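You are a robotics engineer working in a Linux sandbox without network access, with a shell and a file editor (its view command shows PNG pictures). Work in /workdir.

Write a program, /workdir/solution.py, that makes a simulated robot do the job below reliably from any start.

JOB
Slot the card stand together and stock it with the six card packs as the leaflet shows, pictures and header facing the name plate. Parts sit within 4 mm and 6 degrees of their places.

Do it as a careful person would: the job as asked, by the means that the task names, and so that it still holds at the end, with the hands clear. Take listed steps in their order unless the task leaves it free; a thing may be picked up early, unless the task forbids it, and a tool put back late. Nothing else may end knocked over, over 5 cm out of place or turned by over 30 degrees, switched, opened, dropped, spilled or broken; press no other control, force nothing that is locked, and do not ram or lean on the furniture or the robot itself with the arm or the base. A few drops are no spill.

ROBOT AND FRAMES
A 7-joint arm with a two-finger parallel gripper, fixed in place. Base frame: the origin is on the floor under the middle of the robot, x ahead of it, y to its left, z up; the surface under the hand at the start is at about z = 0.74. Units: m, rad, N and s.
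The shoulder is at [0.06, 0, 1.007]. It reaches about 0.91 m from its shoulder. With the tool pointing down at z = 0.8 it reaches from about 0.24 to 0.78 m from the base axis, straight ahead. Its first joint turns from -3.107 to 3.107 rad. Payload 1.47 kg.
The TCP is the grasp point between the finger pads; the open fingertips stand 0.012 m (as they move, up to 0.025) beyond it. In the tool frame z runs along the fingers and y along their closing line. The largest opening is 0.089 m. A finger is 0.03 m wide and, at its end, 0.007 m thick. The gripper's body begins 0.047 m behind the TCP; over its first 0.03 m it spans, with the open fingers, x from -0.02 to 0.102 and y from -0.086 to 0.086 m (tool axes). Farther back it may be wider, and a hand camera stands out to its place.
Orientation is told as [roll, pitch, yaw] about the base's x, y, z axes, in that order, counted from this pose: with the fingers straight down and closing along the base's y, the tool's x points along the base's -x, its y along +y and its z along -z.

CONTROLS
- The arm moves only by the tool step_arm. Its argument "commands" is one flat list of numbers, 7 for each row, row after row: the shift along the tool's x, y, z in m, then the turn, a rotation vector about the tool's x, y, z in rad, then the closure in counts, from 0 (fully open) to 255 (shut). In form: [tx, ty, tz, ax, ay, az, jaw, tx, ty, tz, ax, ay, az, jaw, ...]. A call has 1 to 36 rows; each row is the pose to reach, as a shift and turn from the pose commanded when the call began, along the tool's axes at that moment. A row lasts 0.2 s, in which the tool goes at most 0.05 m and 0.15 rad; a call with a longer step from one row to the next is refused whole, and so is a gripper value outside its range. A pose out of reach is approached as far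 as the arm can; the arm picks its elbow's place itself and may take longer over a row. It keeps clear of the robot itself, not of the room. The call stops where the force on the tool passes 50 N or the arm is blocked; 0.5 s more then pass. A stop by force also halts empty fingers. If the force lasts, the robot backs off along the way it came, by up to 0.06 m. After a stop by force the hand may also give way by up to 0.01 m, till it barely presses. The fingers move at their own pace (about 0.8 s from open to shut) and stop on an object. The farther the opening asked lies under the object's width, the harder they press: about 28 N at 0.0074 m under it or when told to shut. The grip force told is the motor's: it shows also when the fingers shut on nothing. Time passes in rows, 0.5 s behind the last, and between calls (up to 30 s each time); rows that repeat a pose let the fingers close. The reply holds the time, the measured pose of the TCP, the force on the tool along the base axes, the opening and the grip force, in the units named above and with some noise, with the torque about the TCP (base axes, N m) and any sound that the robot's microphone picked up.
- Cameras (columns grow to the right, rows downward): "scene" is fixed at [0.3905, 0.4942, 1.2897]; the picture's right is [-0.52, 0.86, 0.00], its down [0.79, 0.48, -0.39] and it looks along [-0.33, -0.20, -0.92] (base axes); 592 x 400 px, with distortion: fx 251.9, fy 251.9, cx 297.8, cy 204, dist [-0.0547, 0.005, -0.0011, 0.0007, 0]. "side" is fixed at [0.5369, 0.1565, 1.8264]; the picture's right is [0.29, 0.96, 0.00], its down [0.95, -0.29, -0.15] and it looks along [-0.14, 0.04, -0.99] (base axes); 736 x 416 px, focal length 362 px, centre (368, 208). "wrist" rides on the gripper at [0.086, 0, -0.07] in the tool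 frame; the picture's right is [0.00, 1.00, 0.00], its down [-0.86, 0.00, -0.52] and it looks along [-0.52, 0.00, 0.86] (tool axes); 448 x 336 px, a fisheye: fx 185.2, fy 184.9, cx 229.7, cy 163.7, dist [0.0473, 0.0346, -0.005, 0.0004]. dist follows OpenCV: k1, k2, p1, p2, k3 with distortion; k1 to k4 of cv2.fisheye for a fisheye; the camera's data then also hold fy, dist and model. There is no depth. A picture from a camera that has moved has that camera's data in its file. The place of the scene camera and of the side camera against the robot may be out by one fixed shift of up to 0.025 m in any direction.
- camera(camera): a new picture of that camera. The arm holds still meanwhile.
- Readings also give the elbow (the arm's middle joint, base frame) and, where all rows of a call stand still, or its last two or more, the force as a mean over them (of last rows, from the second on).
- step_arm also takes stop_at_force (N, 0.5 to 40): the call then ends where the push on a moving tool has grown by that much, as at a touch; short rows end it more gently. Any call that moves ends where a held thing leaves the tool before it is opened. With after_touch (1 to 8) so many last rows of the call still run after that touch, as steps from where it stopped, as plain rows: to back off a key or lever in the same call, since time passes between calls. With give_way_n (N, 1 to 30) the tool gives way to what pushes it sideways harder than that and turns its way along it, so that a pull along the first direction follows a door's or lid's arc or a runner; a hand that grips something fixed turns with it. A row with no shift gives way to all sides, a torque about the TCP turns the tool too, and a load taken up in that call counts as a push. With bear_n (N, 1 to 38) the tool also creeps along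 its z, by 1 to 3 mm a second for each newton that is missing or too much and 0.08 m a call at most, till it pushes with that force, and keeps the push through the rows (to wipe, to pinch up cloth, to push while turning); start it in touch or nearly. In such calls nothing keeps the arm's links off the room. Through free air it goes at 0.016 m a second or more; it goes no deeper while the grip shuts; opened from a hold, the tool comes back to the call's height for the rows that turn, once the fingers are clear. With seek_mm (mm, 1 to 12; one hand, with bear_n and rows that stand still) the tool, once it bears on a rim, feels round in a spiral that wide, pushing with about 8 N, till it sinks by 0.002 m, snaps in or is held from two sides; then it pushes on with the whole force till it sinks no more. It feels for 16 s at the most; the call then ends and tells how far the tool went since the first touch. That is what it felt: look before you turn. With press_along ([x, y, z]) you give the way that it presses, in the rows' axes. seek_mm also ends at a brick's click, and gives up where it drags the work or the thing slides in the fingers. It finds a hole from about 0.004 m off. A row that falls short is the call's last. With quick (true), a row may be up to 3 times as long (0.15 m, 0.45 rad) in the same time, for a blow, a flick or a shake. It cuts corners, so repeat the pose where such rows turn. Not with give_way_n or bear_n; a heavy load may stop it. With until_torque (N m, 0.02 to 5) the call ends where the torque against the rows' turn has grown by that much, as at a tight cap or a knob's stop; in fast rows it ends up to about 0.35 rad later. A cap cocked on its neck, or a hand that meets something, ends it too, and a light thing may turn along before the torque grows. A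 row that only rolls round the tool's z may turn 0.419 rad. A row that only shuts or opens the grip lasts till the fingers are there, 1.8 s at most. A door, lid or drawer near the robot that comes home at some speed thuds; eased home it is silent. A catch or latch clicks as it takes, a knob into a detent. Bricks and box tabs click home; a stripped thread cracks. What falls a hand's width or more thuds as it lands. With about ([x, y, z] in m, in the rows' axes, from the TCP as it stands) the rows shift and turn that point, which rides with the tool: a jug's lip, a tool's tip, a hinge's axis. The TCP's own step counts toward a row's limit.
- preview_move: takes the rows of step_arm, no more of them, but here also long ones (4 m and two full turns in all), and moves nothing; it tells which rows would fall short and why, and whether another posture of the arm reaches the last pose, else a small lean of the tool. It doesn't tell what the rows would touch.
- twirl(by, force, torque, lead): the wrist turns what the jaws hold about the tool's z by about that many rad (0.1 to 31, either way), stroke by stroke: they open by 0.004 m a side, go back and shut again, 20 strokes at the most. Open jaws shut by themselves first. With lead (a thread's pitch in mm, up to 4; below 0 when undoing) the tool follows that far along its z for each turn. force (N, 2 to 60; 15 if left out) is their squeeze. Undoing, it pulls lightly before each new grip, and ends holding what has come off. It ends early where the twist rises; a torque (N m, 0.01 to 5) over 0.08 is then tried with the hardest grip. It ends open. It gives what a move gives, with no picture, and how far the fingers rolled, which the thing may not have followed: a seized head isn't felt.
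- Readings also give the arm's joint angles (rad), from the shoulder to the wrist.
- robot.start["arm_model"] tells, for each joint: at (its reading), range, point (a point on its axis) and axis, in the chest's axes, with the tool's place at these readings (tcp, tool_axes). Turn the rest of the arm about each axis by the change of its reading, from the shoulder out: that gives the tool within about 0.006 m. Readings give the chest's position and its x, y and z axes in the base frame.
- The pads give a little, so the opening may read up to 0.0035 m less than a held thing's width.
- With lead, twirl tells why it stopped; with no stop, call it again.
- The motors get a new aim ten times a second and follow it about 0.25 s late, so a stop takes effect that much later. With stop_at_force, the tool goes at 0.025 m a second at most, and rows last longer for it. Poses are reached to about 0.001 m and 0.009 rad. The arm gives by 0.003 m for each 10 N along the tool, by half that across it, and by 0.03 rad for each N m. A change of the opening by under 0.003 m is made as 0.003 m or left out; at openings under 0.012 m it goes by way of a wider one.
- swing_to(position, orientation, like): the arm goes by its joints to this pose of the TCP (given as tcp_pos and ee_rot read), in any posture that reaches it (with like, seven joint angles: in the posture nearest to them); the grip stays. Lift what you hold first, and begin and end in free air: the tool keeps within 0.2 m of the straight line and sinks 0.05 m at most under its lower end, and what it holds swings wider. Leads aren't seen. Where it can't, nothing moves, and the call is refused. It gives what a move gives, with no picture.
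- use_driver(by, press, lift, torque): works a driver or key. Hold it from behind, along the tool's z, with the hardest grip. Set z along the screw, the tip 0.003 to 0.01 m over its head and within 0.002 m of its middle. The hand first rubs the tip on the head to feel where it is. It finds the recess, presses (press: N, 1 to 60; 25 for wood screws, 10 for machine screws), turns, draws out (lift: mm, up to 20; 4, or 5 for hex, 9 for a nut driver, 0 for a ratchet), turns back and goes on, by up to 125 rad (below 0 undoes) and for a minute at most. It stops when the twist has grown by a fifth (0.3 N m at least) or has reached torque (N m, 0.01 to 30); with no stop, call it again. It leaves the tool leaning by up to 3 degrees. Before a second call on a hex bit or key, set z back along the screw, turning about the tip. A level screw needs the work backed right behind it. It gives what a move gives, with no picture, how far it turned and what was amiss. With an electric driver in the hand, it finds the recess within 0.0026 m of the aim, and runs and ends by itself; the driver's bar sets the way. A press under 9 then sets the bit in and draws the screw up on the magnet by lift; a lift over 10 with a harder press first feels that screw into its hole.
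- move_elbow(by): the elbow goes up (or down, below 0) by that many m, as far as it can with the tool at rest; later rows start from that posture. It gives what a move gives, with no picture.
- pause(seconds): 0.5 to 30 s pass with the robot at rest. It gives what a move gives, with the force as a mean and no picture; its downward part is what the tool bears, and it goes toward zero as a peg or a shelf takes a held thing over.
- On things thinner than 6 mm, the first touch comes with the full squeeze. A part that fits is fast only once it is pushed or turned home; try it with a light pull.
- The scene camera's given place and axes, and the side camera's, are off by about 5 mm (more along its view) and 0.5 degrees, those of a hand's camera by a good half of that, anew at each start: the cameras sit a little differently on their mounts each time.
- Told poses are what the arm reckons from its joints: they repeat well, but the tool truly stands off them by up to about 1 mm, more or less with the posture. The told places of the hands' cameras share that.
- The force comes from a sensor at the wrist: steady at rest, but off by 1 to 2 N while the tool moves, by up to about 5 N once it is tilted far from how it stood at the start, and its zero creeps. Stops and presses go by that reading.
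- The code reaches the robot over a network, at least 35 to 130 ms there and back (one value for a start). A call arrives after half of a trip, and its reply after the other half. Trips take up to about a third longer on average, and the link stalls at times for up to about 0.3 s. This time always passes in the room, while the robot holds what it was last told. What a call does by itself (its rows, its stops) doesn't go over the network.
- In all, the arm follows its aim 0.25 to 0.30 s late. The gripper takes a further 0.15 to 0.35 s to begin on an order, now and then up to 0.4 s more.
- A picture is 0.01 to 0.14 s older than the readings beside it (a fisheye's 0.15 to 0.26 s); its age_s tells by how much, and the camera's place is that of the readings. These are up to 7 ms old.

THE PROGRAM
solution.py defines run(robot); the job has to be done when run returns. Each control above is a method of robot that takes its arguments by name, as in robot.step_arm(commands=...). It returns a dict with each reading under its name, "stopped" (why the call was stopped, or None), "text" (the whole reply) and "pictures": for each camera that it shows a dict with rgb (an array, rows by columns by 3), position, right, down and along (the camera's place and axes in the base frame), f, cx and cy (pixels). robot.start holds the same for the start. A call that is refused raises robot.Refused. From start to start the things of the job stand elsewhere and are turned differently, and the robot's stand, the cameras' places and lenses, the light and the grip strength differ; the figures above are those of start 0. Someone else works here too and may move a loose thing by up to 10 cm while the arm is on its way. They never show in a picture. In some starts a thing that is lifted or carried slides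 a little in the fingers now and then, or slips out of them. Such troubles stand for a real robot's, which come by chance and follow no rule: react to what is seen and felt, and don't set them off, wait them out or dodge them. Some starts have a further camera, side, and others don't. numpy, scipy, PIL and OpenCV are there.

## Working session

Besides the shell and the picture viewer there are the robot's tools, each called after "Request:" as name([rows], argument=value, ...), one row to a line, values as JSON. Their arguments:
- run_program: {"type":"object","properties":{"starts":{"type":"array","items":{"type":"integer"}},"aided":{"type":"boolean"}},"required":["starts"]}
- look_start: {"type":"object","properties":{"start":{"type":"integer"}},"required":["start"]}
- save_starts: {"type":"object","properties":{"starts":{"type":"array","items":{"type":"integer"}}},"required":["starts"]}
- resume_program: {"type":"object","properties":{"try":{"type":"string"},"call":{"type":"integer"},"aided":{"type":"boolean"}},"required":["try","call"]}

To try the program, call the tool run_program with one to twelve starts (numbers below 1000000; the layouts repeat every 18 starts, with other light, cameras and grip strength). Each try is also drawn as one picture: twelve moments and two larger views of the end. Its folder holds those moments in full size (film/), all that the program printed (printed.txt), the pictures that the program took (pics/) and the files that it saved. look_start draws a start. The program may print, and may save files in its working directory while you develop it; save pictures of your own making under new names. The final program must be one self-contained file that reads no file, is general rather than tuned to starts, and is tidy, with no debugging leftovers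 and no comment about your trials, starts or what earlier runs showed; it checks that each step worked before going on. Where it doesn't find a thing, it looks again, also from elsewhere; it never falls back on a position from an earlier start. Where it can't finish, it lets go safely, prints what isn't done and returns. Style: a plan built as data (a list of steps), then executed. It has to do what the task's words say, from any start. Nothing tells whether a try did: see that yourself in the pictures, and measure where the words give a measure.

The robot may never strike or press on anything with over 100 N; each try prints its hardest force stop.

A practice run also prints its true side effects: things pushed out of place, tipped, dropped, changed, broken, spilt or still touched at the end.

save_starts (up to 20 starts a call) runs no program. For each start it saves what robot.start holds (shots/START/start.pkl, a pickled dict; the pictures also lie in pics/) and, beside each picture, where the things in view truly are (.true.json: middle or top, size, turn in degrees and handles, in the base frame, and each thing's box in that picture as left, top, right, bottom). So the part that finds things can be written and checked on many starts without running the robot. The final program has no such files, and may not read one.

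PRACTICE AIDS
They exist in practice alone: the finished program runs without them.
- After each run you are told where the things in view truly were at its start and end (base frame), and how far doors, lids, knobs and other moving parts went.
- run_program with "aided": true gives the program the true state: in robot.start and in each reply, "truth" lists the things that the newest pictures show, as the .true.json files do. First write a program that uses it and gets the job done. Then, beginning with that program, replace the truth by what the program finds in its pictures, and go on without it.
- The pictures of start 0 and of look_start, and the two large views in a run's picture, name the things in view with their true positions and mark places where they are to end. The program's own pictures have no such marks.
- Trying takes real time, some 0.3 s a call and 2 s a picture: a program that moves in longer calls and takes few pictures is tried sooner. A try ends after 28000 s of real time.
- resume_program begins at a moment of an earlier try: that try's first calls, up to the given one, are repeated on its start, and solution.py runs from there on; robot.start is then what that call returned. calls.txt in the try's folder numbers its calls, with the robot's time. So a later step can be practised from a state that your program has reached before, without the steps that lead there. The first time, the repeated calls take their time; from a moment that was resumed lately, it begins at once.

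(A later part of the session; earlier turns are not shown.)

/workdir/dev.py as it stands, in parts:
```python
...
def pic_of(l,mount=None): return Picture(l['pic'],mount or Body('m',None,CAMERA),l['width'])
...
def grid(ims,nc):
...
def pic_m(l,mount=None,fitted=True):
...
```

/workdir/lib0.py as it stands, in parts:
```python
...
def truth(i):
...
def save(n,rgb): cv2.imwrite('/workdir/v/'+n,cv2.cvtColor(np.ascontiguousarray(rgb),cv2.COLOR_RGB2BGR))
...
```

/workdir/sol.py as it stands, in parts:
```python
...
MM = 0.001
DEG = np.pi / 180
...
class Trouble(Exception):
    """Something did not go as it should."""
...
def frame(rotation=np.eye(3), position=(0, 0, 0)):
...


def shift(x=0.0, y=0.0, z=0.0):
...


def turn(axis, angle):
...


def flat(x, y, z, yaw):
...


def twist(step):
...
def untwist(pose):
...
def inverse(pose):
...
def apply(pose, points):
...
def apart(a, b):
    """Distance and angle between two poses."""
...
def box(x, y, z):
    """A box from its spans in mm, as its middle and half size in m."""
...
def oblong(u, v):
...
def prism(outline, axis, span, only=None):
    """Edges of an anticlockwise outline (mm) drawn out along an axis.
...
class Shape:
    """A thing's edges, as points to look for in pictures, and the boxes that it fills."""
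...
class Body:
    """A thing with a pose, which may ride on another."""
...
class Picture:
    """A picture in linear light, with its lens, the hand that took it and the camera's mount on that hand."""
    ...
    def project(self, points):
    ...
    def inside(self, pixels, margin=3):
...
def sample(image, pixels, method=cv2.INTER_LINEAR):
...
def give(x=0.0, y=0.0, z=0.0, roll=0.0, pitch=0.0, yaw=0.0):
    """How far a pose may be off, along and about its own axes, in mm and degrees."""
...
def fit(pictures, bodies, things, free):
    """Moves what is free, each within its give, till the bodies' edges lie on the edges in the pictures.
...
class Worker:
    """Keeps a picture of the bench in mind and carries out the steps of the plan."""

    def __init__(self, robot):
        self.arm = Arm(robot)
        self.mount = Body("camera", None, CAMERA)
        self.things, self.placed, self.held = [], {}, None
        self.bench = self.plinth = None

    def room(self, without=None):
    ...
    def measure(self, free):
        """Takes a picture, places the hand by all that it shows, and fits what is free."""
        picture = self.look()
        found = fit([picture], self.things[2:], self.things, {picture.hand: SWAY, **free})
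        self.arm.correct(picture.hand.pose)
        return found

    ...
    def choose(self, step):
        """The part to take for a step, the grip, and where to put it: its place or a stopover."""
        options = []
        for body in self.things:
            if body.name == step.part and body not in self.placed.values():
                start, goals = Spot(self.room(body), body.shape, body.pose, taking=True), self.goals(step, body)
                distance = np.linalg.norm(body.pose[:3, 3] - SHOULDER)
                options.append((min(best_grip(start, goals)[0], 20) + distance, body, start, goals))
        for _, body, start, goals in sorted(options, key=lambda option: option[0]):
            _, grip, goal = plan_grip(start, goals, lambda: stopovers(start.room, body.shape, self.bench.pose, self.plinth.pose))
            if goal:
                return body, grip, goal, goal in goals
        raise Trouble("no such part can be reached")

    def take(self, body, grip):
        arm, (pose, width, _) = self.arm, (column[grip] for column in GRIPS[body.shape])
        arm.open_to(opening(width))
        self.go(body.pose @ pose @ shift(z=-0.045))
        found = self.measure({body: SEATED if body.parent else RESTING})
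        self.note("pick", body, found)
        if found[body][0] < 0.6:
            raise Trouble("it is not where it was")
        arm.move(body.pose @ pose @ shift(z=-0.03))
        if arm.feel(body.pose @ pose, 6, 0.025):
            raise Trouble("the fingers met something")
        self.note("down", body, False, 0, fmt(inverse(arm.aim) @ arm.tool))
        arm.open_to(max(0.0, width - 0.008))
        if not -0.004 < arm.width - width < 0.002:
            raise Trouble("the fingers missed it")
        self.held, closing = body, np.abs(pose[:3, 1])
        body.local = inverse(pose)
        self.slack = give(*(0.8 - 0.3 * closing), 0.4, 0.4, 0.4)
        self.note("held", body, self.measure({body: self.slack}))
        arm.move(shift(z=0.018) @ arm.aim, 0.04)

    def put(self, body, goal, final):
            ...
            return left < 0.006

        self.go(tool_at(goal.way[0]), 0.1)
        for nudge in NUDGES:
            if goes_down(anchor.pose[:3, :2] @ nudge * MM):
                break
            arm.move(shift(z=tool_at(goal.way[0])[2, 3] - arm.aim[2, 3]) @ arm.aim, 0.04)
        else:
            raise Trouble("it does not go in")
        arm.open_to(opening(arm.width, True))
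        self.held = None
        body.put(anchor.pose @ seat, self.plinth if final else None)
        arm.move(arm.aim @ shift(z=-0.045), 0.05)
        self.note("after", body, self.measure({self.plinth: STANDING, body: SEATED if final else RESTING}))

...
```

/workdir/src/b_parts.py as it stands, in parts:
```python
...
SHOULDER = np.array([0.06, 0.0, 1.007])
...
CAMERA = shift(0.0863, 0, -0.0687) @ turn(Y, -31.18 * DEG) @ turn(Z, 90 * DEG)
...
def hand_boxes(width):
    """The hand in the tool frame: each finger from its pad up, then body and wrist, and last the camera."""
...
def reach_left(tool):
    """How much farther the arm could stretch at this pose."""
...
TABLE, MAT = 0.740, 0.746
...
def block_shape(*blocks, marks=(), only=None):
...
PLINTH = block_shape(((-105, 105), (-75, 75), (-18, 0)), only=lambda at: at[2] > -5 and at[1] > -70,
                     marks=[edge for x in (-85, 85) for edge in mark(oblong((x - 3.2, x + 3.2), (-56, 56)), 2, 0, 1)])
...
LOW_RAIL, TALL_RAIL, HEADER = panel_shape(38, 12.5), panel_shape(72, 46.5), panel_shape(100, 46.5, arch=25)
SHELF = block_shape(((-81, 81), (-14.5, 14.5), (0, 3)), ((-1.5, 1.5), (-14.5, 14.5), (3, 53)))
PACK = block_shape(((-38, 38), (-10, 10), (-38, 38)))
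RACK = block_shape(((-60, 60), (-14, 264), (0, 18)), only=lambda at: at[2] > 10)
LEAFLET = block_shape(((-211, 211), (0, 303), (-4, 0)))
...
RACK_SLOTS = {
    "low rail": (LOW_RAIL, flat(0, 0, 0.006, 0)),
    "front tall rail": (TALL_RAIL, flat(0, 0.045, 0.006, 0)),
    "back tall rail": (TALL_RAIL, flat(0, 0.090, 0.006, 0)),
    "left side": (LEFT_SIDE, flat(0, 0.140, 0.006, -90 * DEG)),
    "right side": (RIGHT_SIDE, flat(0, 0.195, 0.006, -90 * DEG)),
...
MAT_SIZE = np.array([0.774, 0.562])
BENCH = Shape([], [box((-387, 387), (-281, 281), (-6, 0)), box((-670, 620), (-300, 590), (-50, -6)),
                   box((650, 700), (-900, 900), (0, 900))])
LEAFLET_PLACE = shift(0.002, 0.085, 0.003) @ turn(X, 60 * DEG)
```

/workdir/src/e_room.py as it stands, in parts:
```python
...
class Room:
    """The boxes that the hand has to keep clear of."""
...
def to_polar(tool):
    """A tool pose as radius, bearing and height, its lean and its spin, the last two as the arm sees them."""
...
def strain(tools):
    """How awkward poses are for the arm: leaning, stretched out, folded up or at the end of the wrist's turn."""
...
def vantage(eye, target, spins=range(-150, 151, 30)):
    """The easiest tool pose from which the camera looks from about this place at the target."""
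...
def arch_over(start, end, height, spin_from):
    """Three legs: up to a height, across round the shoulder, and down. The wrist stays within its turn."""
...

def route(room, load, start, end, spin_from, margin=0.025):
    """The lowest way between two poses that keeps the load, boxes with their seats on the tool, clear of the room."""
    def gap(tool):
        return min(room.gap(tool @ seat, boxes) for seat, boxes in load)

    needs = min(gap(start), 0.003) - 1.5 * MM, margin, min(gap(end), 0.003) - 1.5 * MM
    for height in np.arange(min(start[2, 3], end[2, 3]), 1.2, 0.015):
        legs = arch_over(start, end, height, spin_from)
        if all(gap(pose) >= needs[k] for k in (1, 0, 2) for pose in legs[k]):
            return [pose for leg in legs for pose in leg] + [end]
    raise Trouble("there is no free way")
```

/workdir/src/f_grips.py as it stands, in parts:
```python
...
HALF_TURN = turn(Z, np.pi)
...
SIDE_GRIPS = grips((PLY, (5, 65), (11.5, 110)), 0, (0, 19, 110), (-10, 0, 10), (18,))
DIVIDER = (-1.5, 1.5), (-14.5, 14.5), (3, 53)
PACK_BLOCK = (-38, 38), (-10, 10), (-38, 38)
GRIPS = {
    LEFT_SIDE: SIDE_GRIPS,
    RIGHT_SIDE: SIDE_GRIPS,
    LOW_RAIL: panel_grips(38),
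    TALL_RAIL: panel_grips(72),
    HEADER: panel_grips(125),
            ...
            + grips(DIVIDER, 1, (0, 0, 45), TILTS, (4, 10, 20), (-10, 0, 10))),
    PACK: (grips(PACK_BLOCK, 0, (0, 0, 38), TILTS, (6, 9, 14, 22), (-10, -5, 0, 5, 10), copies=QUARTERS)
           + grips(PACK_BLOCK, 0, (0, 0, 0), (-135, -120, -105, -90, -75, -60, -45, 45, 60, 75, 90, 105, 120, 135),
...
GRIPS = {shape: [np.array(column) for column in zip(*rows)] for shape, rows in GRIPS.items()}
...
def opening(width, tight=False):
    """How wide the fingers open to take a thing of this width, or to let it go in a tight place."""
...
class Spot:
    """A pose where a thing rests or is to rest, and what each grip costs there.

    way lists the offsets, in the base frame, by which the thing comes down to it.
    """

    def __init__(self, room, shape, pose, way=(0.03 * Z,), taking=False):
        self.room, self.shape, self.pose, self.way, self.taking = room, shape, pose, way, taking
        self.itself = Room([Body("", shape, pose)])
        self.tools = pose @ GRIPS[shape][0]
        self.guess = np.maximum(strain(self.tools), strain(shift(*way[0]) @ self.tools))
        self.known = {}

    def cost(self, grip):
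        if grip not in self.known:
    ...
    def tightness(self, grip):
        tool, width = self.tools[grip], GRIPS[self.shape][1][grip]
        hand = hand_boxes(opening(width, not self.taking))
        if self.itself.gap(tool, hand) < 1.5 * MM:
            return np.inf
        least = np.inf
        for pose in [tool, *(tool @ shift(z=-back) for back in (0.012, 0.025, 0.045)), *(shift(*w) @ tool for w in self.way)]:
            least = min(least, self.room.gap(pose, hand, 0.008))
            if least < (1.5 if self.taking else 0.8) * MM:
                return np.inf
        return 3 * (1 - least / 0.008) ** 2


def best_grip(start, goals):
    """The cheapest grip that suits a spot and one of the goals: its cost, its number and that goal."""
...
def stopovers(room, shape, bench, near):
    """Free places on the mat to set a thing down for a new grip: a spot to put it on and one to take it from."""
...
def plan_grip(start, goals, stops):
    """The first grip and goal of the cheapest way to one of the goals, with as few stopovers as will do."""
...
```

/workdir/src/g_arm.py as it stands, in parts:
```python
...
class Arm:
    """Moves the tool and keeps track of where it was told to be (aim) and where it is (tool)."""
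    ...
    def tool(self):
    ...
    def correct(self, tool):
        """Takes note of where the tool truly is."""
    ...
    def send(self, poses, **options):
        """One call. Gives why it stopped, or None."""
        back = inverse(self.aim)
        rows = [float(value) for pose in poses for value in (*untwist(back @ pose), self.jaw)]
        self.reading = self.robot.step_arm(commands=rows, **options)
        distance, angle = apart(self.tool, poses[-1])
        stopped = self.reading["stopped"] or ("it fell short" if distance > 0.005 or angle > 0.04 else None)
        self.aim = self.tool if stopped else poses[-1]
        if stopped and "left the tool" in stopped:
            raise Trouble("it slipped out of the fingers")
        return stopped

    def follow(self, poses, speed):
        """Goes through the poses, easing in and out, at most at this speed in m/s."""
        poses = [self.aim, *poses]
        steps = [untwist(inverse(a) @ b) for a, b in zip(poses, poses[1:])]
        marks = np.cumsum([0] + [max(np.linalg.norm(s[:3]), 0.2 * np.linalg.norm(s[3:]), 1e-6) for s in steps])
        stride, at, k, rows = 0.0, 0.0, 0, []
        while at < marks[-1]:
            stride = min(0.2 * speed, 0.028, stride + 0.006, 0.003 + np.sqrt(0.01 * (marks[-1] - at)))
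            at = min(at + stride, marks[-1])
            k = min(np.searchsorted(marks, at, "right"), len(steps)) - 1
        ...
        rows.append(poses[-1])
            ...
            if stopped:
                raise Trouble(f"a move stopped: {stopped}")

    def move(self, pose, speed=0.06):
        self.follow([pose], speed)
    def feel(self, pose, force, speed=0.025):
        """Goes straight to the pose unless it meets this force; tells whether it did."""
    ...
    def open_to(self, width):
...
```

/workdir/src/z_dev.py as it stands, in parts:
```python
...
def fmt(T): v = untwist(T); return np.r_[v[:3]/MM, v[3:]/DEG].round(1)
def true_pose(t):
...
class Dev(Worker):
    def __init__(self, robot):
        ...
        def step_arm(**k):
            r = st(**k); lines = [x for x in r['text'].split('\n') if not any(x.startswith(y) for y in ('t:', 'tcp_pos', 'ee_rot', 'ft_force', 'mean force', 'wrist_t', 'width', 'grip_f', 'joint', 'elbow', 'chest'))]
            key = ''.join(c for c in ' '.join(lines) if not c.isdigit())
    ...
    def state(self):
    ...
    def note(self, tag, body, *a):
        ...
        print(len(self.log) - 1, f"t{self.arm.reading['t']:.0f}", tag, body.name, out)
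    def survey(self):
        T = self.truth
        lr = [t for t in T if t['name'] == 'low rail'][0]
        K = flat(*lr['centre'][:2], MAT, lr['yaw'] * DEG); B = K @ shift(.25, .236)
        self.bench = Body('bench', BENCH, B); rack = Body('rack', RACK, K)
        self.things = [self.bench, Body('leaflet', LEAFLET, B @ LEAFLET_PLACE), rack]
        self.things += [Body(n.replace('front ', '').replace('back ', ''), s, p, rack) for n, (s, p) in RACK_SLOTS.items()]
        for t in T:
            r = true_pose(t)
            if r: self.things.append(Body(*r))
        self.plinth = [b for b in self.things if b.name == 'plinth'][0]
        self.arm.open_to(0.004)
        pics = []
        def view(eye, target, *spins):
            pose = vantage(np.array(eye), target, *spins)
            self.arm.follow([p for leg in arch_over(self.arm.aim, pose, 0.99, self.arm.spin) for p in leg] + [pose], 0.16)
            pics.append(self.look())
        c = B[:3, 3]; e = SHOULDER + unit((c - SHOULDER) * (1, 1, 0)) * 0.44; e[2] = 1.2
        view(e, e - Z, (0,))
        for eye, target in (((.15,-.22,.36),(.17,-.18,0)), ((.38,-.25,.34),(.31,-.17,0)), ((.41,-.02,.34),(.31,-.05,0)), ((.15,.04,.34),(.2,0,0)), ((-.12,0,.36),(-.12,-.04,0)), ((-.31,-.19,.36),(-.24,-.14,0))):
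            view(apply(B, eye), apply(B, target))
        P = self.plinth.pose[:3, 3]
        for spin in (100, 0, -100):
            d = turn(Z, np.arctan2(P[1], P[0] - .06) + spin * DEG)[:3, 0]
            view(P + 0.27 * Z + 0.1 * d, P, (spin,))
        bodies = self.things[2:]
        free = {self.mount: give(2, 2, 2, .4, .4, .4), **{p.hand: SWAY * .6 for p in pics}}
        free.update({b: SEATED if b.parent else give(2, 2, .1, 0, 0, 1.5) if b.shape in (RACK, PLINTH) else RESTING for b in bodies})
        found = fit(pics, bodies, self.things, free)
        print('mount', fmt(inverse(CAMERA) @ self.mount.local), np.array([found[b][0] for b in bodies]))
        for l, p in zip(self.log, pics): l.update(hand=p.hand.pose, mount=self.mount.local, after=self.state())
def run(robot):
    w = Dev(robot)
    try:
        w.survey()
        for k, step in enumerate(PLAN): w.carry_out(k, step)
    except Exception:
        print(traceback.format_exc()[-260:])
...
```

View /workdir/v/s.png

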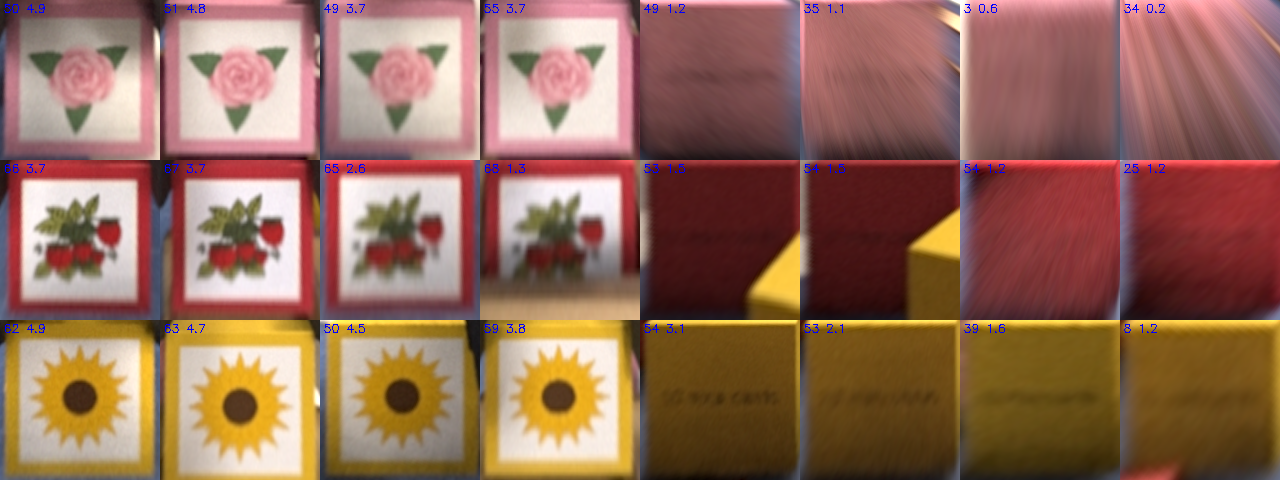

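```bash
cd /workdir && python3 - <<'E'
import re
def sub(f,a,b,n=1):
    s=open(f).read(); assert a in s,(f,a); open(f,'w').write(s.replace(a,b) if n==0 else s.replace(a,b,n))
sub('src/b_parts.py','SHELF = block_shape(((-81, 81), (-14.5, 14.5), (0, 3)), ((-1.5, 1.5), (-14.5, 14.5), (3, 53)))\nPACK = block_shape(((-38, 38), (-10, 10), (-38, 38)))',
 'DIVIDER = (-2, 2), (-14.4, 14.4), (4, 53)\nSHELF = block_shape(((-81, 81), (-14.4, 14.4), (0, 4)), DIVIDER)\nPACK_BLOCK = (-38, 38), (-10, 10), (-38, 38)\nPACK = block_shape(PACK_BLOCK)')
sub('src/f_grips.py','DIVIDER = (-1.5, 1.5), (-14.5, 14.5), (3, 53)\nPACK_BLOCK = (-38, 38), (-10, 10), (-38, 38)\n','')
sub('src/f_grips.py','(6, 9, 14, 22)','(7, 12, 20)')
sub('src/f_grips.py','''    way lists the offsets, in the base frame, by which the thing comes down to it.
    """

    def __init__(self, room, shape, pose, way=(0.03 * Z,), taking=False):''','''    way lists the offsets, in the base frame, by which the thing comes down to it;
    back is the side from which the camera sees little of it.
    """

    def __init__(self, room, shape, pose, way=(0.03 * Z,), taking=False, back=np.zeros(3)):''')
sub('src/f_grips.py','''strain(shift(*way[0]) @ self.tools))
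''','''strain(shift(*way[0]) @ self.tools))
        self.guess += np.maximum(self.tools[:, :3, 0] @ back, 0)
''')
sub('src/f_grips.py','hand = hand_boxes(opening(width, not self.taking))\n        if self.itself.gap(tool, hand) < 1.5 * MM:',
 'hand = hand_boxes(opening(width) if self.taking else max(width, opening(0.005, True)))\n        if self.itself.gap(tool, hand_boxes(opening(width, True))) < 1.5 * MM:')
sub('src/f_grips.py','(1.5 if self.taking else 0.8) * MM','(1.5 if self.taking else 0.4) * MM')
sub('src/e_room.py','''def route(room, load, start, end, spin_from, margin=0.025):
    """The lowest way between two poses that keeps the load, boxes with their seats on the tool, clear of the room."""
    def gap(tool):
        return min(room.gap(tool @ seat, boxes) for seat, boxes in load)

    needs = min(gap(start), 0.003) - 1.5 * MM, margin, min(gap(end), 0.003) - 1.5 * MM
    for height in np.arange(min(start[2, 3], end[2, 3]), 1.2, 0.015):''','''def lowest(pose, boxes):
    return (apply(pose, boxes[:, 0])[:, 2] - boxes[:, 1] @ np.abs(pose[2, :3])).min()


def route(room, load, start, end, spin_from, floor):
    """The lowest way above a floor that keeps the load, boxes with their seats on the tool, clear of the room."""
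    def gap(tool):
        return min(room.gap(tool @ seat, boxes) for seat, boxes in load)

    needs = min(gap(start), 0.003) - 1.5 * MM, 0.025, min(gap(end), 0.003) - 1.5 * MM
    hang = max(tool[2, 3] - lowest(tool @ seat, boxes) for tool in (start, end) for seat, boxes in load)
    for height in np.arange(max(floor + hang, min(start[2, 3], end[2, 3])), 1.3, 0.015):''')
sub('src/g_arm.py','''        stopped = self.reading["stopped"] or ("it fell short" if distance > 0.005 or angle > 0.04 else None)
        self.aim = self.tool if stopped else poses[-1]
''','''        stopped = self.reading["stopped"] or ("it fell short" if distance > 0.005 or angle > 0.04 else None)
        if not stopped:
            self.aim = poses[-1]
        elif "stop_at_force" in options:
            way = untwist(back @ poses[-1])
            self.aim = self.aim @ twist(way * ((back @ self.tool)[:3, 3] @ way[:3]) / (way[:3] @ way[:3]))
        if stopped and ("stop_at_force" not in options or apart(self.aim, self.tool)[0] > 0.003):
            self.aim = self.tool
''')
sub('src/g_arm.py','''                raise Trouble(f"a move stopped: {stopped}")
''','''                raise Trouble(f"a move stopped: {stopped}")
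        self.aim = self.aim @ twist(0.3 * untwist(inverse(self.aim) @ self.tool))
''')
E
cat > src/h_plan.py <<'E'


# ---------------------------------------------------------------- the plan

# place: in mm from the middle of the plinth's top, with the name plate towards -y.
# aim: how far from that place to steer. way: where the part pauses on its way down, from the aim.
Step = namedtuple("Step", "part place aim way reversible")
TIERS = (("rose", 35, 74), ("sunflower", 0, 40), ("strawberry", -35, 6))
PLAN = [
    Step("left side", (-85, 0, -11), (0, 0, 0), [(0, 0, 22)], False),
    Step("right side", (85, 0, -11), (0, 0, 0), [(0, 0, 22)], False),
    Step("low rail", (0, -52.5, 2.7), (0, 0, 0), [(0, 0, 39)], True),
    Step("tall rail", (0, -17.5, 2.7), (0, 0, 0), [(0, 0, 73)], True),
    Step("tall rail", (0, 17.5, 36.7), (0, 0, 0), [(0, 0, 73)], True),
    Step("header", (0, 52.5, 70.7), (0, 0, 0), [(0, 0, 73)], False),
    *(Step("shelf", (0, y, z), (0, 0.8, 0), [(0, -5, 70), (0, -5, 44), (0, 0, 42)], True) for _, y, z in TIERS),
    *(Step(f"{kind} pack", (42 * side, y, z + 42), (1.5 * side, 0, 3.5), [(0, 0, 62)], False)
      for kind, y, z in TIERS for side in (-1, 1)),
]
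E
cat > src/d_finder.py <<'E'


# ---------------------------------------------------------------- finding things

GROUND = np.stack(np.meshgrid(np.arange(-1.2, 1.3, 0.006), np.arange(-1.2, 1.2, 0.006), MAT), axis=-1)[:, :, 0]


def blue_ground(picture):
    """Which points of the ground the picture shows in the mat's blue."""
    pixels = picture.project(GROUND)
    red, green, blue = np.moveaxis(sample(cv2.blur(picture.rgb, (3, 3)), pixels), -1, 0)
    mask = picture.inside(pixels) & (blue > 1.8 * red + 1) & (blue > 1.25 * green)
    return cv2.morphologyEx(mask.astype(np.uint8), cv2.MORPH_OPEN, np.ones((4, 4))) > 0


def mat_frame(points):
    """The frame on the middle of the mat, with y away from the robot, or None if these points do not span it."""
    fits = []
    for yaw in np.arange(0, 360, 0.25) * DEG:
        low, high = np.percentile(points[::3] @ turn(Z, yaw)[:3, :2], (0.2, 99.8), axis=0)
        if high[0] - low[0] > high[1] - low[1] and low[1] + high[1] > 0:
            fits.append((np.prod(high - low), yaw, low, high))
    _, yaw, low, high = min(fits)
    if (np.abs(high - low - MAT_SIZE) < (0.025, 0.05)).all():
        return turn(Z, yaw) @ shift((low[0] + high[0]) / 2, low[1] + MAT_SIZE[1] / 2, MAT)
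    return None
E
cat > src/i_worker.py <<'E'


# ---------------------------------------------------------------- the worker

SWAY = give(1.2, 1.2, 0.8, 0.1, 0.1, 0.1)
RESTING = give(1.5, 1.5, 0.3, 0.3, 0.3, 1.5)
SEATED = give(0.7, 0.7, 0.4, 0.7, 0.7, 0.5)
RELEASED = give(1.2, 1.2, 2, 1, 1, 0.8)
STANDING = give(0.4, 0.4, 0, 0, 0, 0.2)
NUDGES = ((0, 0), (0, 0), (0.9, 0), (-0.9, 0), (0, 1), (0, -1), (0.9, 1), (-0.9, -1), (0.9, -1), (-0.9, 1))

# Where the camera goes to survey the bench, and what it looks at, in the bench's frame.
VIEWS = (((0.15, -0.22, 0.36), (0.17, -0.18)), ((0.38, -0.25, 0.34), (0.33, -0.15)), ((0.43, -0.02, 0.34), (0.33, -0.07)),
         ((0.15, 0.04, 0.34), (0.22, -0.03)), ((-0.12, 0.0, 0.36), (-0.12, -0.06)), ((-0.31, -0.19, 0.36), (-0.24, -0.14)))


class Worker:
    """Keeps a picture of the bench in mind and carries out the steps of the plan."""

    def __init__(self, robot):
        self.arm = Arm(robot)
        self.mount = Body("camera", None, CAMERA)
        self.things, self.placed, self.held = [], {}, None
        self.bench = self.plinth = None

    def room(self, without=None):
        return Room([body for body in self.things if body is not without])

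    def look(self):
        picture = self.arm.look(self.mount)
        if self.held:
            self.held.parent = picture.hand
        return picture

    def measure(self, free):
        """Takes a picture, places the hand by all that it shows, and fits what is free."""
        picture = self.look()
        found = fit([picture], self.things[2:], self.things, {picture.hand: SWAY, **free})
        self.arm.correct(picture.hand.pose)
        return found

    def go(self, pose, speed=0.14, floor=MAT + 0.085):
        load = [(np.eye(4), hand_boxes(round(self.arm.width, 3)))]
        if self.held:
            load.append((self.held.local, self.held.shape.boxes))
        self.arm.correct(self.arm.told)
        self.arm.follow(route(self.room(self.held), load, self.arm.aim, pose, self.arm.spin, floor), speed)

    def view(self, eye, target, *spins):
        self.go(vantage(eye, target, *spins), floor=MAT + 0.2)
        return self.look()

    def circle(self, target, height=0.27):
        """Three pictures of a place, from three sides."""
        bearing = np.arctan2(target[1], target[0] - SHOULDER[0])
        spins = sorted((-100, 0, 100), reverse=bool(self.arm.spin > 0))
        return [self.view(target + height * Z + 0.1 * turn(Z, bearing + spin * DEG)[:3, 0], target, (spin,)) for spin in spins]

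    # ------------------------------------------------------------ the survey

    def find_bench(self):
        """Looks down from high up till it has seen the whole mat. Gives the last picture."""
        blue, bearing = blue_ground(self.look()), to_polar(self.arm.aim)[1]
        for swing in (0, 0, 25, -25, 60, -60, 100, -100):
            if blue.sum() > 300:
                bearing = np.arctan2(*(GROUND[blue].mean(0) - SHOULDER)[1::-1])
            eye = apply(flat(SHOULDER[0], 0, 1.2, np.clip(bearing + swing * DEG, -2.6, 2.6)), 0.44 * X)
            pose = vantage(eye, eye - Z, (0,))
            self.arm.follow(sum(arch_over(self.arm.aim, pose, 1.09, self.arm.spin), []), 0.16)
            picture = self.look()
            blue |= blue_ground(picture)
            pose = mat_frame(GROUND[blue]) if blue.sum() > 2000 else None
            if pose is not None:
                self.bench = Body("bench", BENCH, pose)
                self.things = [self.bench, Body("leaflet", LEAFLET, pose @ LEAFLET_PLACE)]
                return picture
        raise Trouble("the mat is nowhere to be seen")

    def tour(self):
        bench = self.bench.pose
        return [self.view(apply(bench, eye), apply(bench, (*target, 0))) for eye, target in VIEWS]

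    # ------------------------------------------------------------ one step

    def goals(self, step, body):
        stand = self.plinth.pose
        way = [stand[:3, :3] @ offset * MM for offset in step.way]
        aim = stand @ shift(*np.add(step.place, step.aim) * MM)
        back = stand[:3, 1] * (4 if body.shape in (SHELF, PACK) else 1)
        return [Spot(self.room(body), body.shape, aim @ flip, way, back=back)
                for flip in (np.eye(4), HALF_TURN)[:1 + step.reversible]]

    def choose(self, step):
        """The part to take for a step, the grip, and where to put it: its place or a stopover."""
        options = []
        for body in self.things:
            if body.name == step.part and body not in self.placed.values():
                start, goals = Spot(self.room(body), body.shape, body.pose, taking=True), self.goals(step, body)
                distance = np.linalg.norm(body.pose[:3, 3] - SHOULDER)
                options.append((min(best_grip(start, goals)[0], 20) + distance, body, start, goals))
        for _, body, start, goals in sorted(options, key=lambda option: option[0]):
            _, grip, goal = plan_grip(start, goals, lambda: stopovers(start.room, body.shape, self.bench.pose, self.plinth.pose))
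            if goal:
                return body, grip, goal, goal in goals
        raise Trouble("no such part can be reached")

    def take(self, body, grip):
        arm, (pose, width, _) = self.arm, (column[grip] for column in GRIPS[body.shape])
        arm.open_to(opening(width))
        self.go(body.pose @ pose @ shift(z=-0.045))
        found = self.measure({body: SEATED if body.parent else RESTING})
        self.note("pick", body, found)
        if found[body][0] < 0.6:
            raise Trouble("it is not where it was")
        arm.move(body.pose @ pose @ shift(z=-0.03))
        if arm.feel(body.pose @ pose, 6, 0.025):
            raise Trouble("the fingers met something")
        miss = untwist(inverse(body.pose @ pose) @ arm.tool)
        self.note("down", body, False, 0, fmt(twist(miss)), fmt(pose), [np.arccos(-arm.tool[2, 2]) / DEG, arm.spin / DEG, reach_left(arm.tool) / MM])
        arm.open_to(max(0.0, width - 0.008))
        if not -0.004 < arm.width - width < 0.002:
            raise Trouble("the fingers missed it")
        self.held = body
        body.local = inverse(pose @ twist(miss * (1, 0, 1, 0, 1, 0)))
        self.note("held", body, self.measure({body: self.slack(0)}))
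        arm.move(shift(z=0.018) @ arm.aim, 0.04)

    def slack(self, slide):
        """How far the held part may be off in the fingers, when it may have slid down by so many mm."""
        axes = self.held.local[:3, :3]
        closing, down = np.abs(axes[1]), np.abs((self.arm.tool[2, :3] * (1, 0, 1)) @ axes)
        return give(*(0.8 - 0.3 * closing + slide * down), 0.4, 0.4, 0.4)

    def put(self, body, goal, final):
        arm, anchor = self.arm, self.plinth if final else self.bench
        seat = inverse(anchor.pose) @ goal.pose

        def tool_at(offset):
            return shift(*offset) @ anchor.pose @ seat @ inverse(body.local)

        def goes_down(nudge):
            for k, offset in enumerate(goal.way):
                if k and arm.feel(tool_at(offset + nudge), 5):
                    return False
                if k < 2:
                    self.note("hover", body, self.measure({self.plinth: STANDING, body: self.slack(2.5)}))
                    arm.move(tool_at(offset + nudge), 0.03)
            room, hand = self.room(body), hand_boxes(round(arm.width, 3))
            ends = [tool_at(nudge - sink * Z) for sink in np.arange(6, -8, -1) * MM]
            end = next((end for end in ends if room.gap(end, hand, 0.004) > 0), ends[-1])
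            touched = arm.feel(end, 5, 0.02)
            left = arm.tool[2, 3] - tool_at(nudge)[2, 3]
            self.note("down", body, touched, left, fmt(inverse(tool_at(nudge)) @ arm.tool), arm.reading["ft_force"])
            return left < min(0.011, goal.way[0][2] / 3.5)

        self.go(tool_at(goal.way[0]), 0.1)
        for nudge in NUDGES:
            if goes_down(anchor.pose[:3, :2] @ nudge * MM):
                break
            arm.move(shift(z=tool_at(goal.way[0])[2, 3] - arm.aim[2, 3]) @ arm.aim, 0.04)
        else:
            raise Trouble("it does not go in")
        arm.open_to(opening(arm.width, True))
        self.held = None
        body.put(anchor.pose @ seat, self.plinth if final else None)
        arm.move(arm.aim @ shift(z=-0.045), 0.05)
        self.note("after", body, self.measure({self.plinth: STANDING, body: RELEASED if final else RESTING}))

    def carry_out(self, number, step):
        for _ in range(4):
            body, grip, goal, final = self.choose(step)
            self.target = body
            self.take(body, grip)
            self.put(body, goal, final)
            if final:
                self.placed[number] = body
                return
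E
python3 - <<'E'
s=open('/workdir/src/z_dev.py').read()
i=s.index('    def survey(self):')
s=s[:i]+'''    def survey(self):
        T = self.truth
        self.arm.open_to(0.004)
        pics = [self.find_bench()] + self.tour()
        lr = [t for t in T if t['name'] == 'low rail'][0]
        K = flat(*lr['centre'][:2], MAT, lr['yaw'] * DEG); rack = Body('rack', RACK, K)
        print('bench', fmt(inverse(K) @ self.bench.pose), len(self.log))
        self.things += [rack] + [Body(n.replace('front ', '').replace('back ', ''), s, p, rack) for n, (s, p) in RACK_SLOTS.items()]
        for t in T:
            r = true_pose(t)
            if r: self.things.append(Body(*r))
        self.plinth = [b for b in self.things if b.name == 'plinth'][0]
        pics += self.circle(self.plinth.pose[:3, 3])
        bodies = self.things[2:]
        free = {self.mount: give(2, 2, 2, .4, .4, .4), **{p.hand: SWAY * .6 for p in pics}}
        free.update({b: SEATED if b.parent else give(2, 2, .1, 0, 0, 1.5) if b.shape in (RACK, PLINTH) else RESTING for b in bodies})
        found = fit(pics, bodies, self.things, free)
        print('mount', fmt(inverse(CAMERA) @ self.mount.local), np.array([found[b][0] for b in bodies]))
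        for l, p in zip(self.log[-10:], pics): l.update(hand=p.hand.pose, mount=self.mount.local, after=self.state())
def run(robot):
    w = Dev(robot); done = 0
    try:
        w.survey()
        for k, step in enumerate(PLAN): w.carry_out(k, step); done += 1
    except Exception as e:
        print(traceback.format_exc()[-260:]); w.tag = 'trouble'
        try:
            w.look(); at = w.arm.tool[:3, 3] * (1, 1, 0) + 0.78 * Z
            if 'slipped' in str(e) or not w.held:
                w.held = None; w.arm.open_to(min(.088, w.arm.width + .01)); w.arm.move(shift(z=.05) @ w.arm.aim); w.things.remove(w.target); w.arm.open_to(.004)
                w.circle(at); w.tour()
        except Exception as e2: print('again', e2)
        print('FAILED at', done, e)
    finally:
        pickle.dump(w.log, open('log.pkl', 'wb'))
    print('done', done, 't', w.arm.reading['t'])
'''
open('/workdir/src/z_dev.py','w').write(s)
E
./build.sh z_dev.py; cat > t9.py <<'E'
from dev import *
import time
print(start(0)['arm_model'])
for r in ('009','010','014'):
    L=load(r); p=pic_of(L[0]); t=time.time(); b=blue_ground(p); B=mat_frame(GROUND[b])
    T=L[0]['truth']; lr=[t for t in truth(int(glob.glob(f'runs/{r}_*')[0].split('start')[1])) if t['name']=='low rail'][0]; K=flat(*lr['centre'][:2],MAT,lr['yaw']*DEG)
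    print(r,b.sum(),B is not None and fmt(inverse(K)@B),time.time()-t)
for i in range(18):
    b=blue_ground(Picture(start(i)['pictures']['wrist'],Body('m',None,CAMERA),.08)); print(i,b.sum(),GROUND[b].mean(0)[:2],end='; ')
E
python3 t9.py
```

```text
{'at': [1.28893, 0.08029, 0.02025, 1.82666, -0.00227, 1.23534, -1.83225], 'range': [[-3.05433, 3.05433], [-2.02458, 2.05949], [-3.05433, 3.05433], [-0.05236, 3.15905], [-3.05433, 3.05433], [-1.65806, 3.10669], [-3.05433, 3.05433]], 'point': [[0.06, 0.0, 0.0], [0.06, 0.0, 0.0], [0.0665, 0.0226, 0.2921], [0.0801, 0.0731, 0.2878], [0.1703, 0.4101, 0.2481], [0.1703, 0.4101, 0.2481], [0.1899, 0.4835, 0.151]], 'axis': [[0.0, 0.0, 1.0], [-0.9605, 0.2782, 0.0], [0.0223, 0.077, 0.9968], [-0.9659, 0.2587, 0.0016], [0.2437, 0.912, -0.3298], [-0.9661, 0.258, -0.0005], [0.0003, -0.0008, -1.0]], 'slides': [False, False, False, False, False, False, False], 'tcp': [0.19, 0.4834, 0.0012], 'tool_axes': [[-1.0, -0.0005, -0.0003], [-0.0005, 1.0, -0.0008], [0.0003, -0.0008, -1.0]]}
009 4685 [244.68 248.26   0.     0.     0.    -1.25] 0.11265254020690918
010 3560 [246.03 254.72   0.     0.     0.    -0.25] 0.09768557548522949
014 3416 [252.56 254.73   0.     0.     0.    -3.25] 0.10679984092712402
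0 3213 [0.424 0.388]; 1 2950 [0.267 0.527]; 2 2303 [0.557 0.232]; 3 2494 [0.62  0.155]; 4 3614 [0.596 0.319]; 5 2628 [0.528 0.227]; 6 2834 [0.54  0.324]; 7 2592 [0.689 0.321]; 8 2203 [0.543 0.118]; 9 3460 [0.564 0.314]; 10 3050 [0.595 0.254]; 11 1232 [0.678 0.165]; 12 2839 [0.392 0.366]; 13 2478 [0.519 0.403]; 14 3129 [0.645 0.202]; 15 2838 [0.59 0.19]; 16 3890 [ 0.591 -0.118]; 17 1805 [0.634 0.166]; 
```

```bash
cd /workdir && cat > t9.py <<'E'
from dev import *
ims=[]
for r in ('009','010','014'):
    L=load(r); p=pic_of(L[0]); b=blue_ground(p); B=mat_frame(GROUND[b])
    im=(np.clip(sample(p.rgb,p.project(GROUND))/200,0,1)**.5*255).astype(np.uint8); im[b]=im[b]//2+(0,0,127)
    im=cv2.resize(im,None,fx=3,fy=3)
    lr=[t for t in truth(int(glob.glob(f'runs/{r}_*')[0].split('start')[1])) if t['name']=='low rail'][0]; K=flat(*lr['centre'][:2],MAT,lr['yaw']*DEG)
    for F,c in ((B,(0,255,0)),(K@shift(.25,.236),(255,0,0))):
        q=apply(F,[(x*.387,y*.281,0) for x,y in((1,1),(1,-1),(-1,-1),(-1,1))]); cv2.polylines(im,[(((q[:,:2]+1.2)/.006+.5)*3).astype(int)],True,c,1)
    ims.append(im[450:1100,580:1200])
save('s.png',grid(ims,3))
E
python3 t9.py
```

```text
(no output)
```

View /workdir/v/s.png

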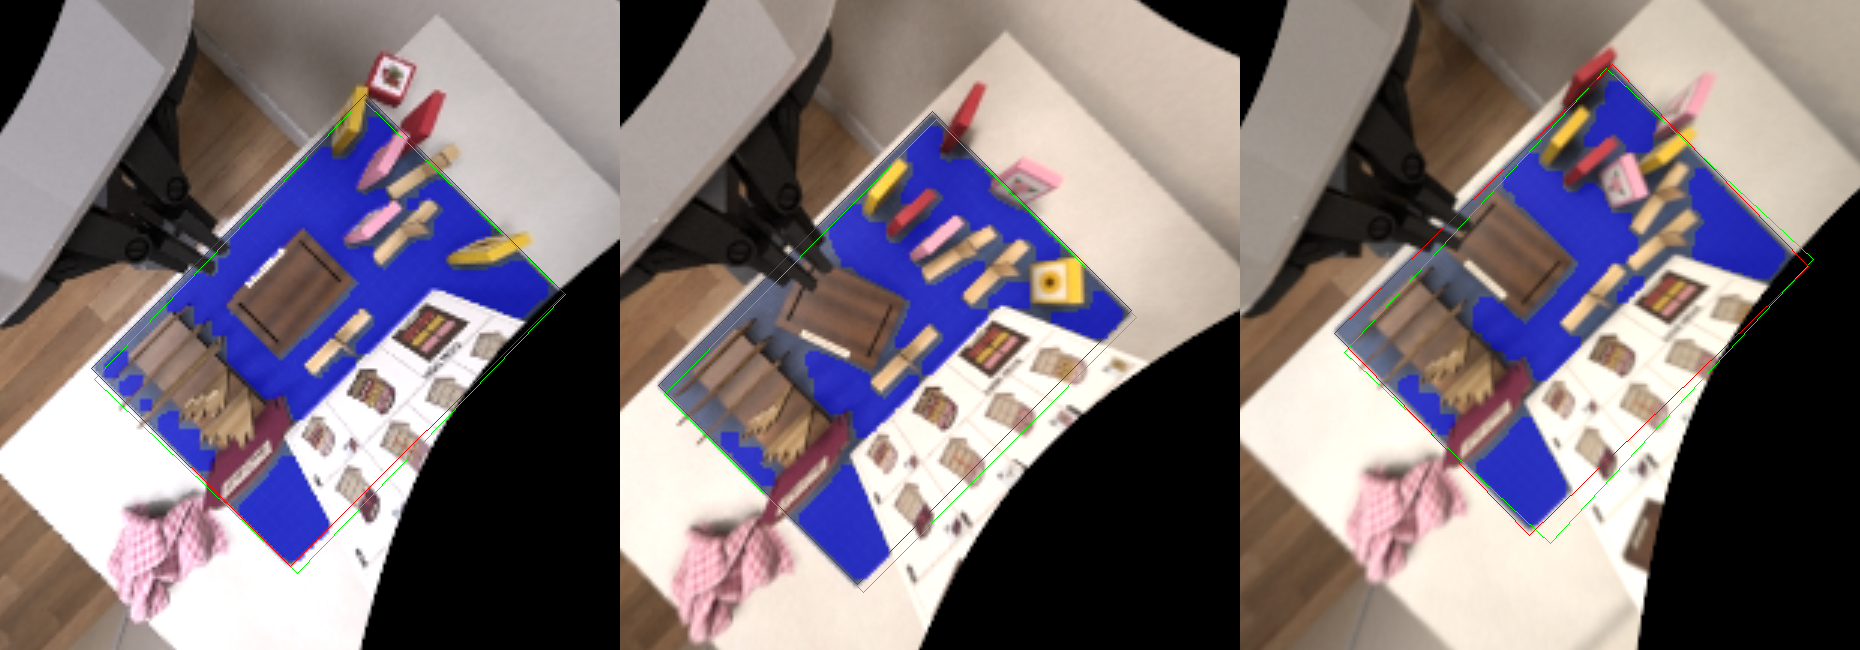

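```bash
cd /workdir && python3 - <<'E'
def sub(f,a,b,n=1):
    s=open(f).read(); assert a in s,(f,a); open(f,'w').write(s.replace(a,b) if n==0 else s.replace(a,b,n))
sub('src/d_finder.py','''def blue_ground(picture):
    """Which points of the ground the picture shows in the mat's blue."""
    pixels = picture.project(GROUND)
    red, green, blue = np.moveaxis(sample(cv2.blur(picture.rgb, (3, 3)), pixels), -1, 0)
    mask = picture.inside(pixels) & (blue > 1.8 * red + 1) & (blue > 1.25 * green)
''','''def white_of(pictures):
    """The colour of white things, from the brightest pixels that are not burnt out."""
    colours = np.vstack([picture.rgb[::4, ::4].reshape(-1, 3) for picture in pictures])
    colours = colours[colours.max(1) < 235]
    return np.median(colours[colours.min(1) > np.percentile(colours.min(1), 85)], axis=0)


def blue_ground(picture):
    """Which points of the ground the picture shows in the mat's blue."""
    pixels = picture.project(GROUND)
    red, green, blue = np.moveaxis(sample(cv2.blur(picture.rgb, (3, 3)), pixels) / white_of([picture]), -1, 0)
    mask = picture.inside(pixels) & (blue > 1.55 * red + 0.01) & (blue > 1.2 * green)
''')
E
python3 t9.py; cat > t10.py <<'E'
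from dev import *
for r in ('009','010','014'):
    L=load(r); P=[pic_m(l) if 'mount' in l else pic_of(l) for l in L[:10] if l['pic'].get('model')=='fisheye']; B=mat_frame(GROUND[blue_ground(P[0])])
    lr=[t for t in truth(int(glob.glob(f'runs/{r}_*')[0].split('start')[1])) if t['name']=='low rail'][0]; K=flat(*lr['centre'][:2],MAT,lr['yaw']*DEG)
    print(r,fmt(inverse(K)@B),white_of(P[:1]),white_of(P))
    # each edge of the mat and leaflet on its own
    E=prism(oblong((-387,387),(-281,281)),2,(-6,0),lambda a:a[2]>-1)
    bench=Body('b',Shape(E,[box((-387,387),(-281,281),(-6,0))]),B); leaf=Body('l',LEAFLET,B@LEAFLET_PLACE)
    print(fit(P,[bench,leaf],[bench,leaf],{bench:give(6,6,0,0,0,1),leaf:give(6,6,3,2,0,1)}).values())
    print(' bench',fmt(inverse(K)@bench.pose),'leaf',fmt(inverse(bench.pose)@leaf.pose))
    for parent,edges,bx in((bench,E,bench.shape.boxes),(leaf,prism(oblong((-211,211),(0,303)),2,(-4,0),lambda a:a[2]>-1),LEAFLET.boxes)):
      for e in edges:
        b=Body('e',Shape([e],bx),parent.pose); n=np.abs(e[4]); f=fit(P,[b],[o for o in (bench,leaf) if o is not parent],{b:give(*(3*n+(0,0,2)))}); print('   ',e[4],fmt(inverse(parent.pose)@b.pose)[:3],np.round(f[b],2))
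E
python3 t10.py
```

```text
009 [248.19 250.59   0.     0.     0.    -0.  ] [193.271 172.941 181.275] [153.741 144.565 150.651]
dict_values([(np.float64(0.7580174927113703), 1300), (np.float64(0.8859649122807017), 909)])
 bench [249.84 236.29  -0.     0.    -0.     0.13] leaf [ 0.31 89.66  5.48 60.06 -0.16  0.04]
    [ 0. -1.  0.] [-0.    0.11  6.22] [  0.86 466.  ]
    [1. 0. 0.] [ 3.49 -0.   -5.55] [  0.88 546.  ]
    [ 0.  1. -0.] [ 0.    2.53 -1.5 ] [  0.99 171.  ]
    [-1. -0.  0.] [-4.32 -0.   -6.31] [  0.93 350.  ]
    [ 0. -1.  0.] [-0.    0.18  0.52] [  0.83 554.  ]
    [1. 0. 0.] [ 0.37  0.   -0.61] [  1. 183.]
    [ 0.  1. -0.] [0. 0. 0.] [0. 0.]
    [-1.  0.  0.] [-0.23 -0.    0.01] [  0.87 154.  ]
010 [246.07 245.64   0.     0.     0.    -0.  ] [200.298 176.251 160.016] [181.275 156.863 143.063]
dict_values([(np.float64(0.6862640299305185), 1284), (np.float64(0.9003783102143758), 714)])
 bench [247.43 229.24  -0.     0.     0.     0.02] leaf [ 1.97 92.36  3.46 59.61 -0.   -0.02]
    [ 0. -1.  0.] [ 0.   -2.12 -5.35] [  0.81 603.  ]
    [1. 0. 0.] [ 6.28 -0.   -5.39] [  0.84 468.  ]
    [ 0.  1. -0.] [0.   7.61 2.59] [  0.64 115.  ]
    [-1. -0.  0.] [-3.72  0.   -3.29] [  0.96 366.  ]
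    [ 0. -1.  0.] [0.   1.14 1.48] [  0.95 486.  ]
    [1. 0. 0.] [ 0.38  0.   -0.83] [  0.87 118.  ]
    [ 0.  1. -0.] [0. 0. 0.] [0. 0.]
    [-1.  0.  0.] [1.25 0.   2.62] [  0.84 118.  ]
014 [248.99 246.2    0.     0.     0.    -1.  ] [202.075 182.965 160.016] [182.965 163.2   146.075]
dict_values([(np.float64(0.7305159165751921), 1331), (np.float64(0.9438902743142145), 757)])
 bench [253.72 230.19  -0.    -0.    -0.    -0.33] leaf [-2.87 88.33  3.04 60.21 -0.63 -0.13]
    [ 0. -1.  0.] [ 0.   -0.48 -1.38] [  0.92 669.  ]
    [1. 0. 0.] [ 0.34 -0.   -1.13] [  0.94 505.  ]
    [ 0.  1. -0.] [-0.    6.47 -0.27] [  0.99 177.  ]
    [-1. -0.  0.] [-4.71 -0.    0.16] [  0.95 353.  ]
    [ 0. -1.  0.] [-0.   -0.1  -0.15] [  0.96 466.  ]
    [1. 0. 0.] [ 0.04  0.   -0.04] [  1. 157.]
    [ 0.  1. -0.] [0. 0. 0.] [0. 0.]
    [-1.  0.  0.] [ 1.02 -0.    3.63] [  0.96 153.  ]
```

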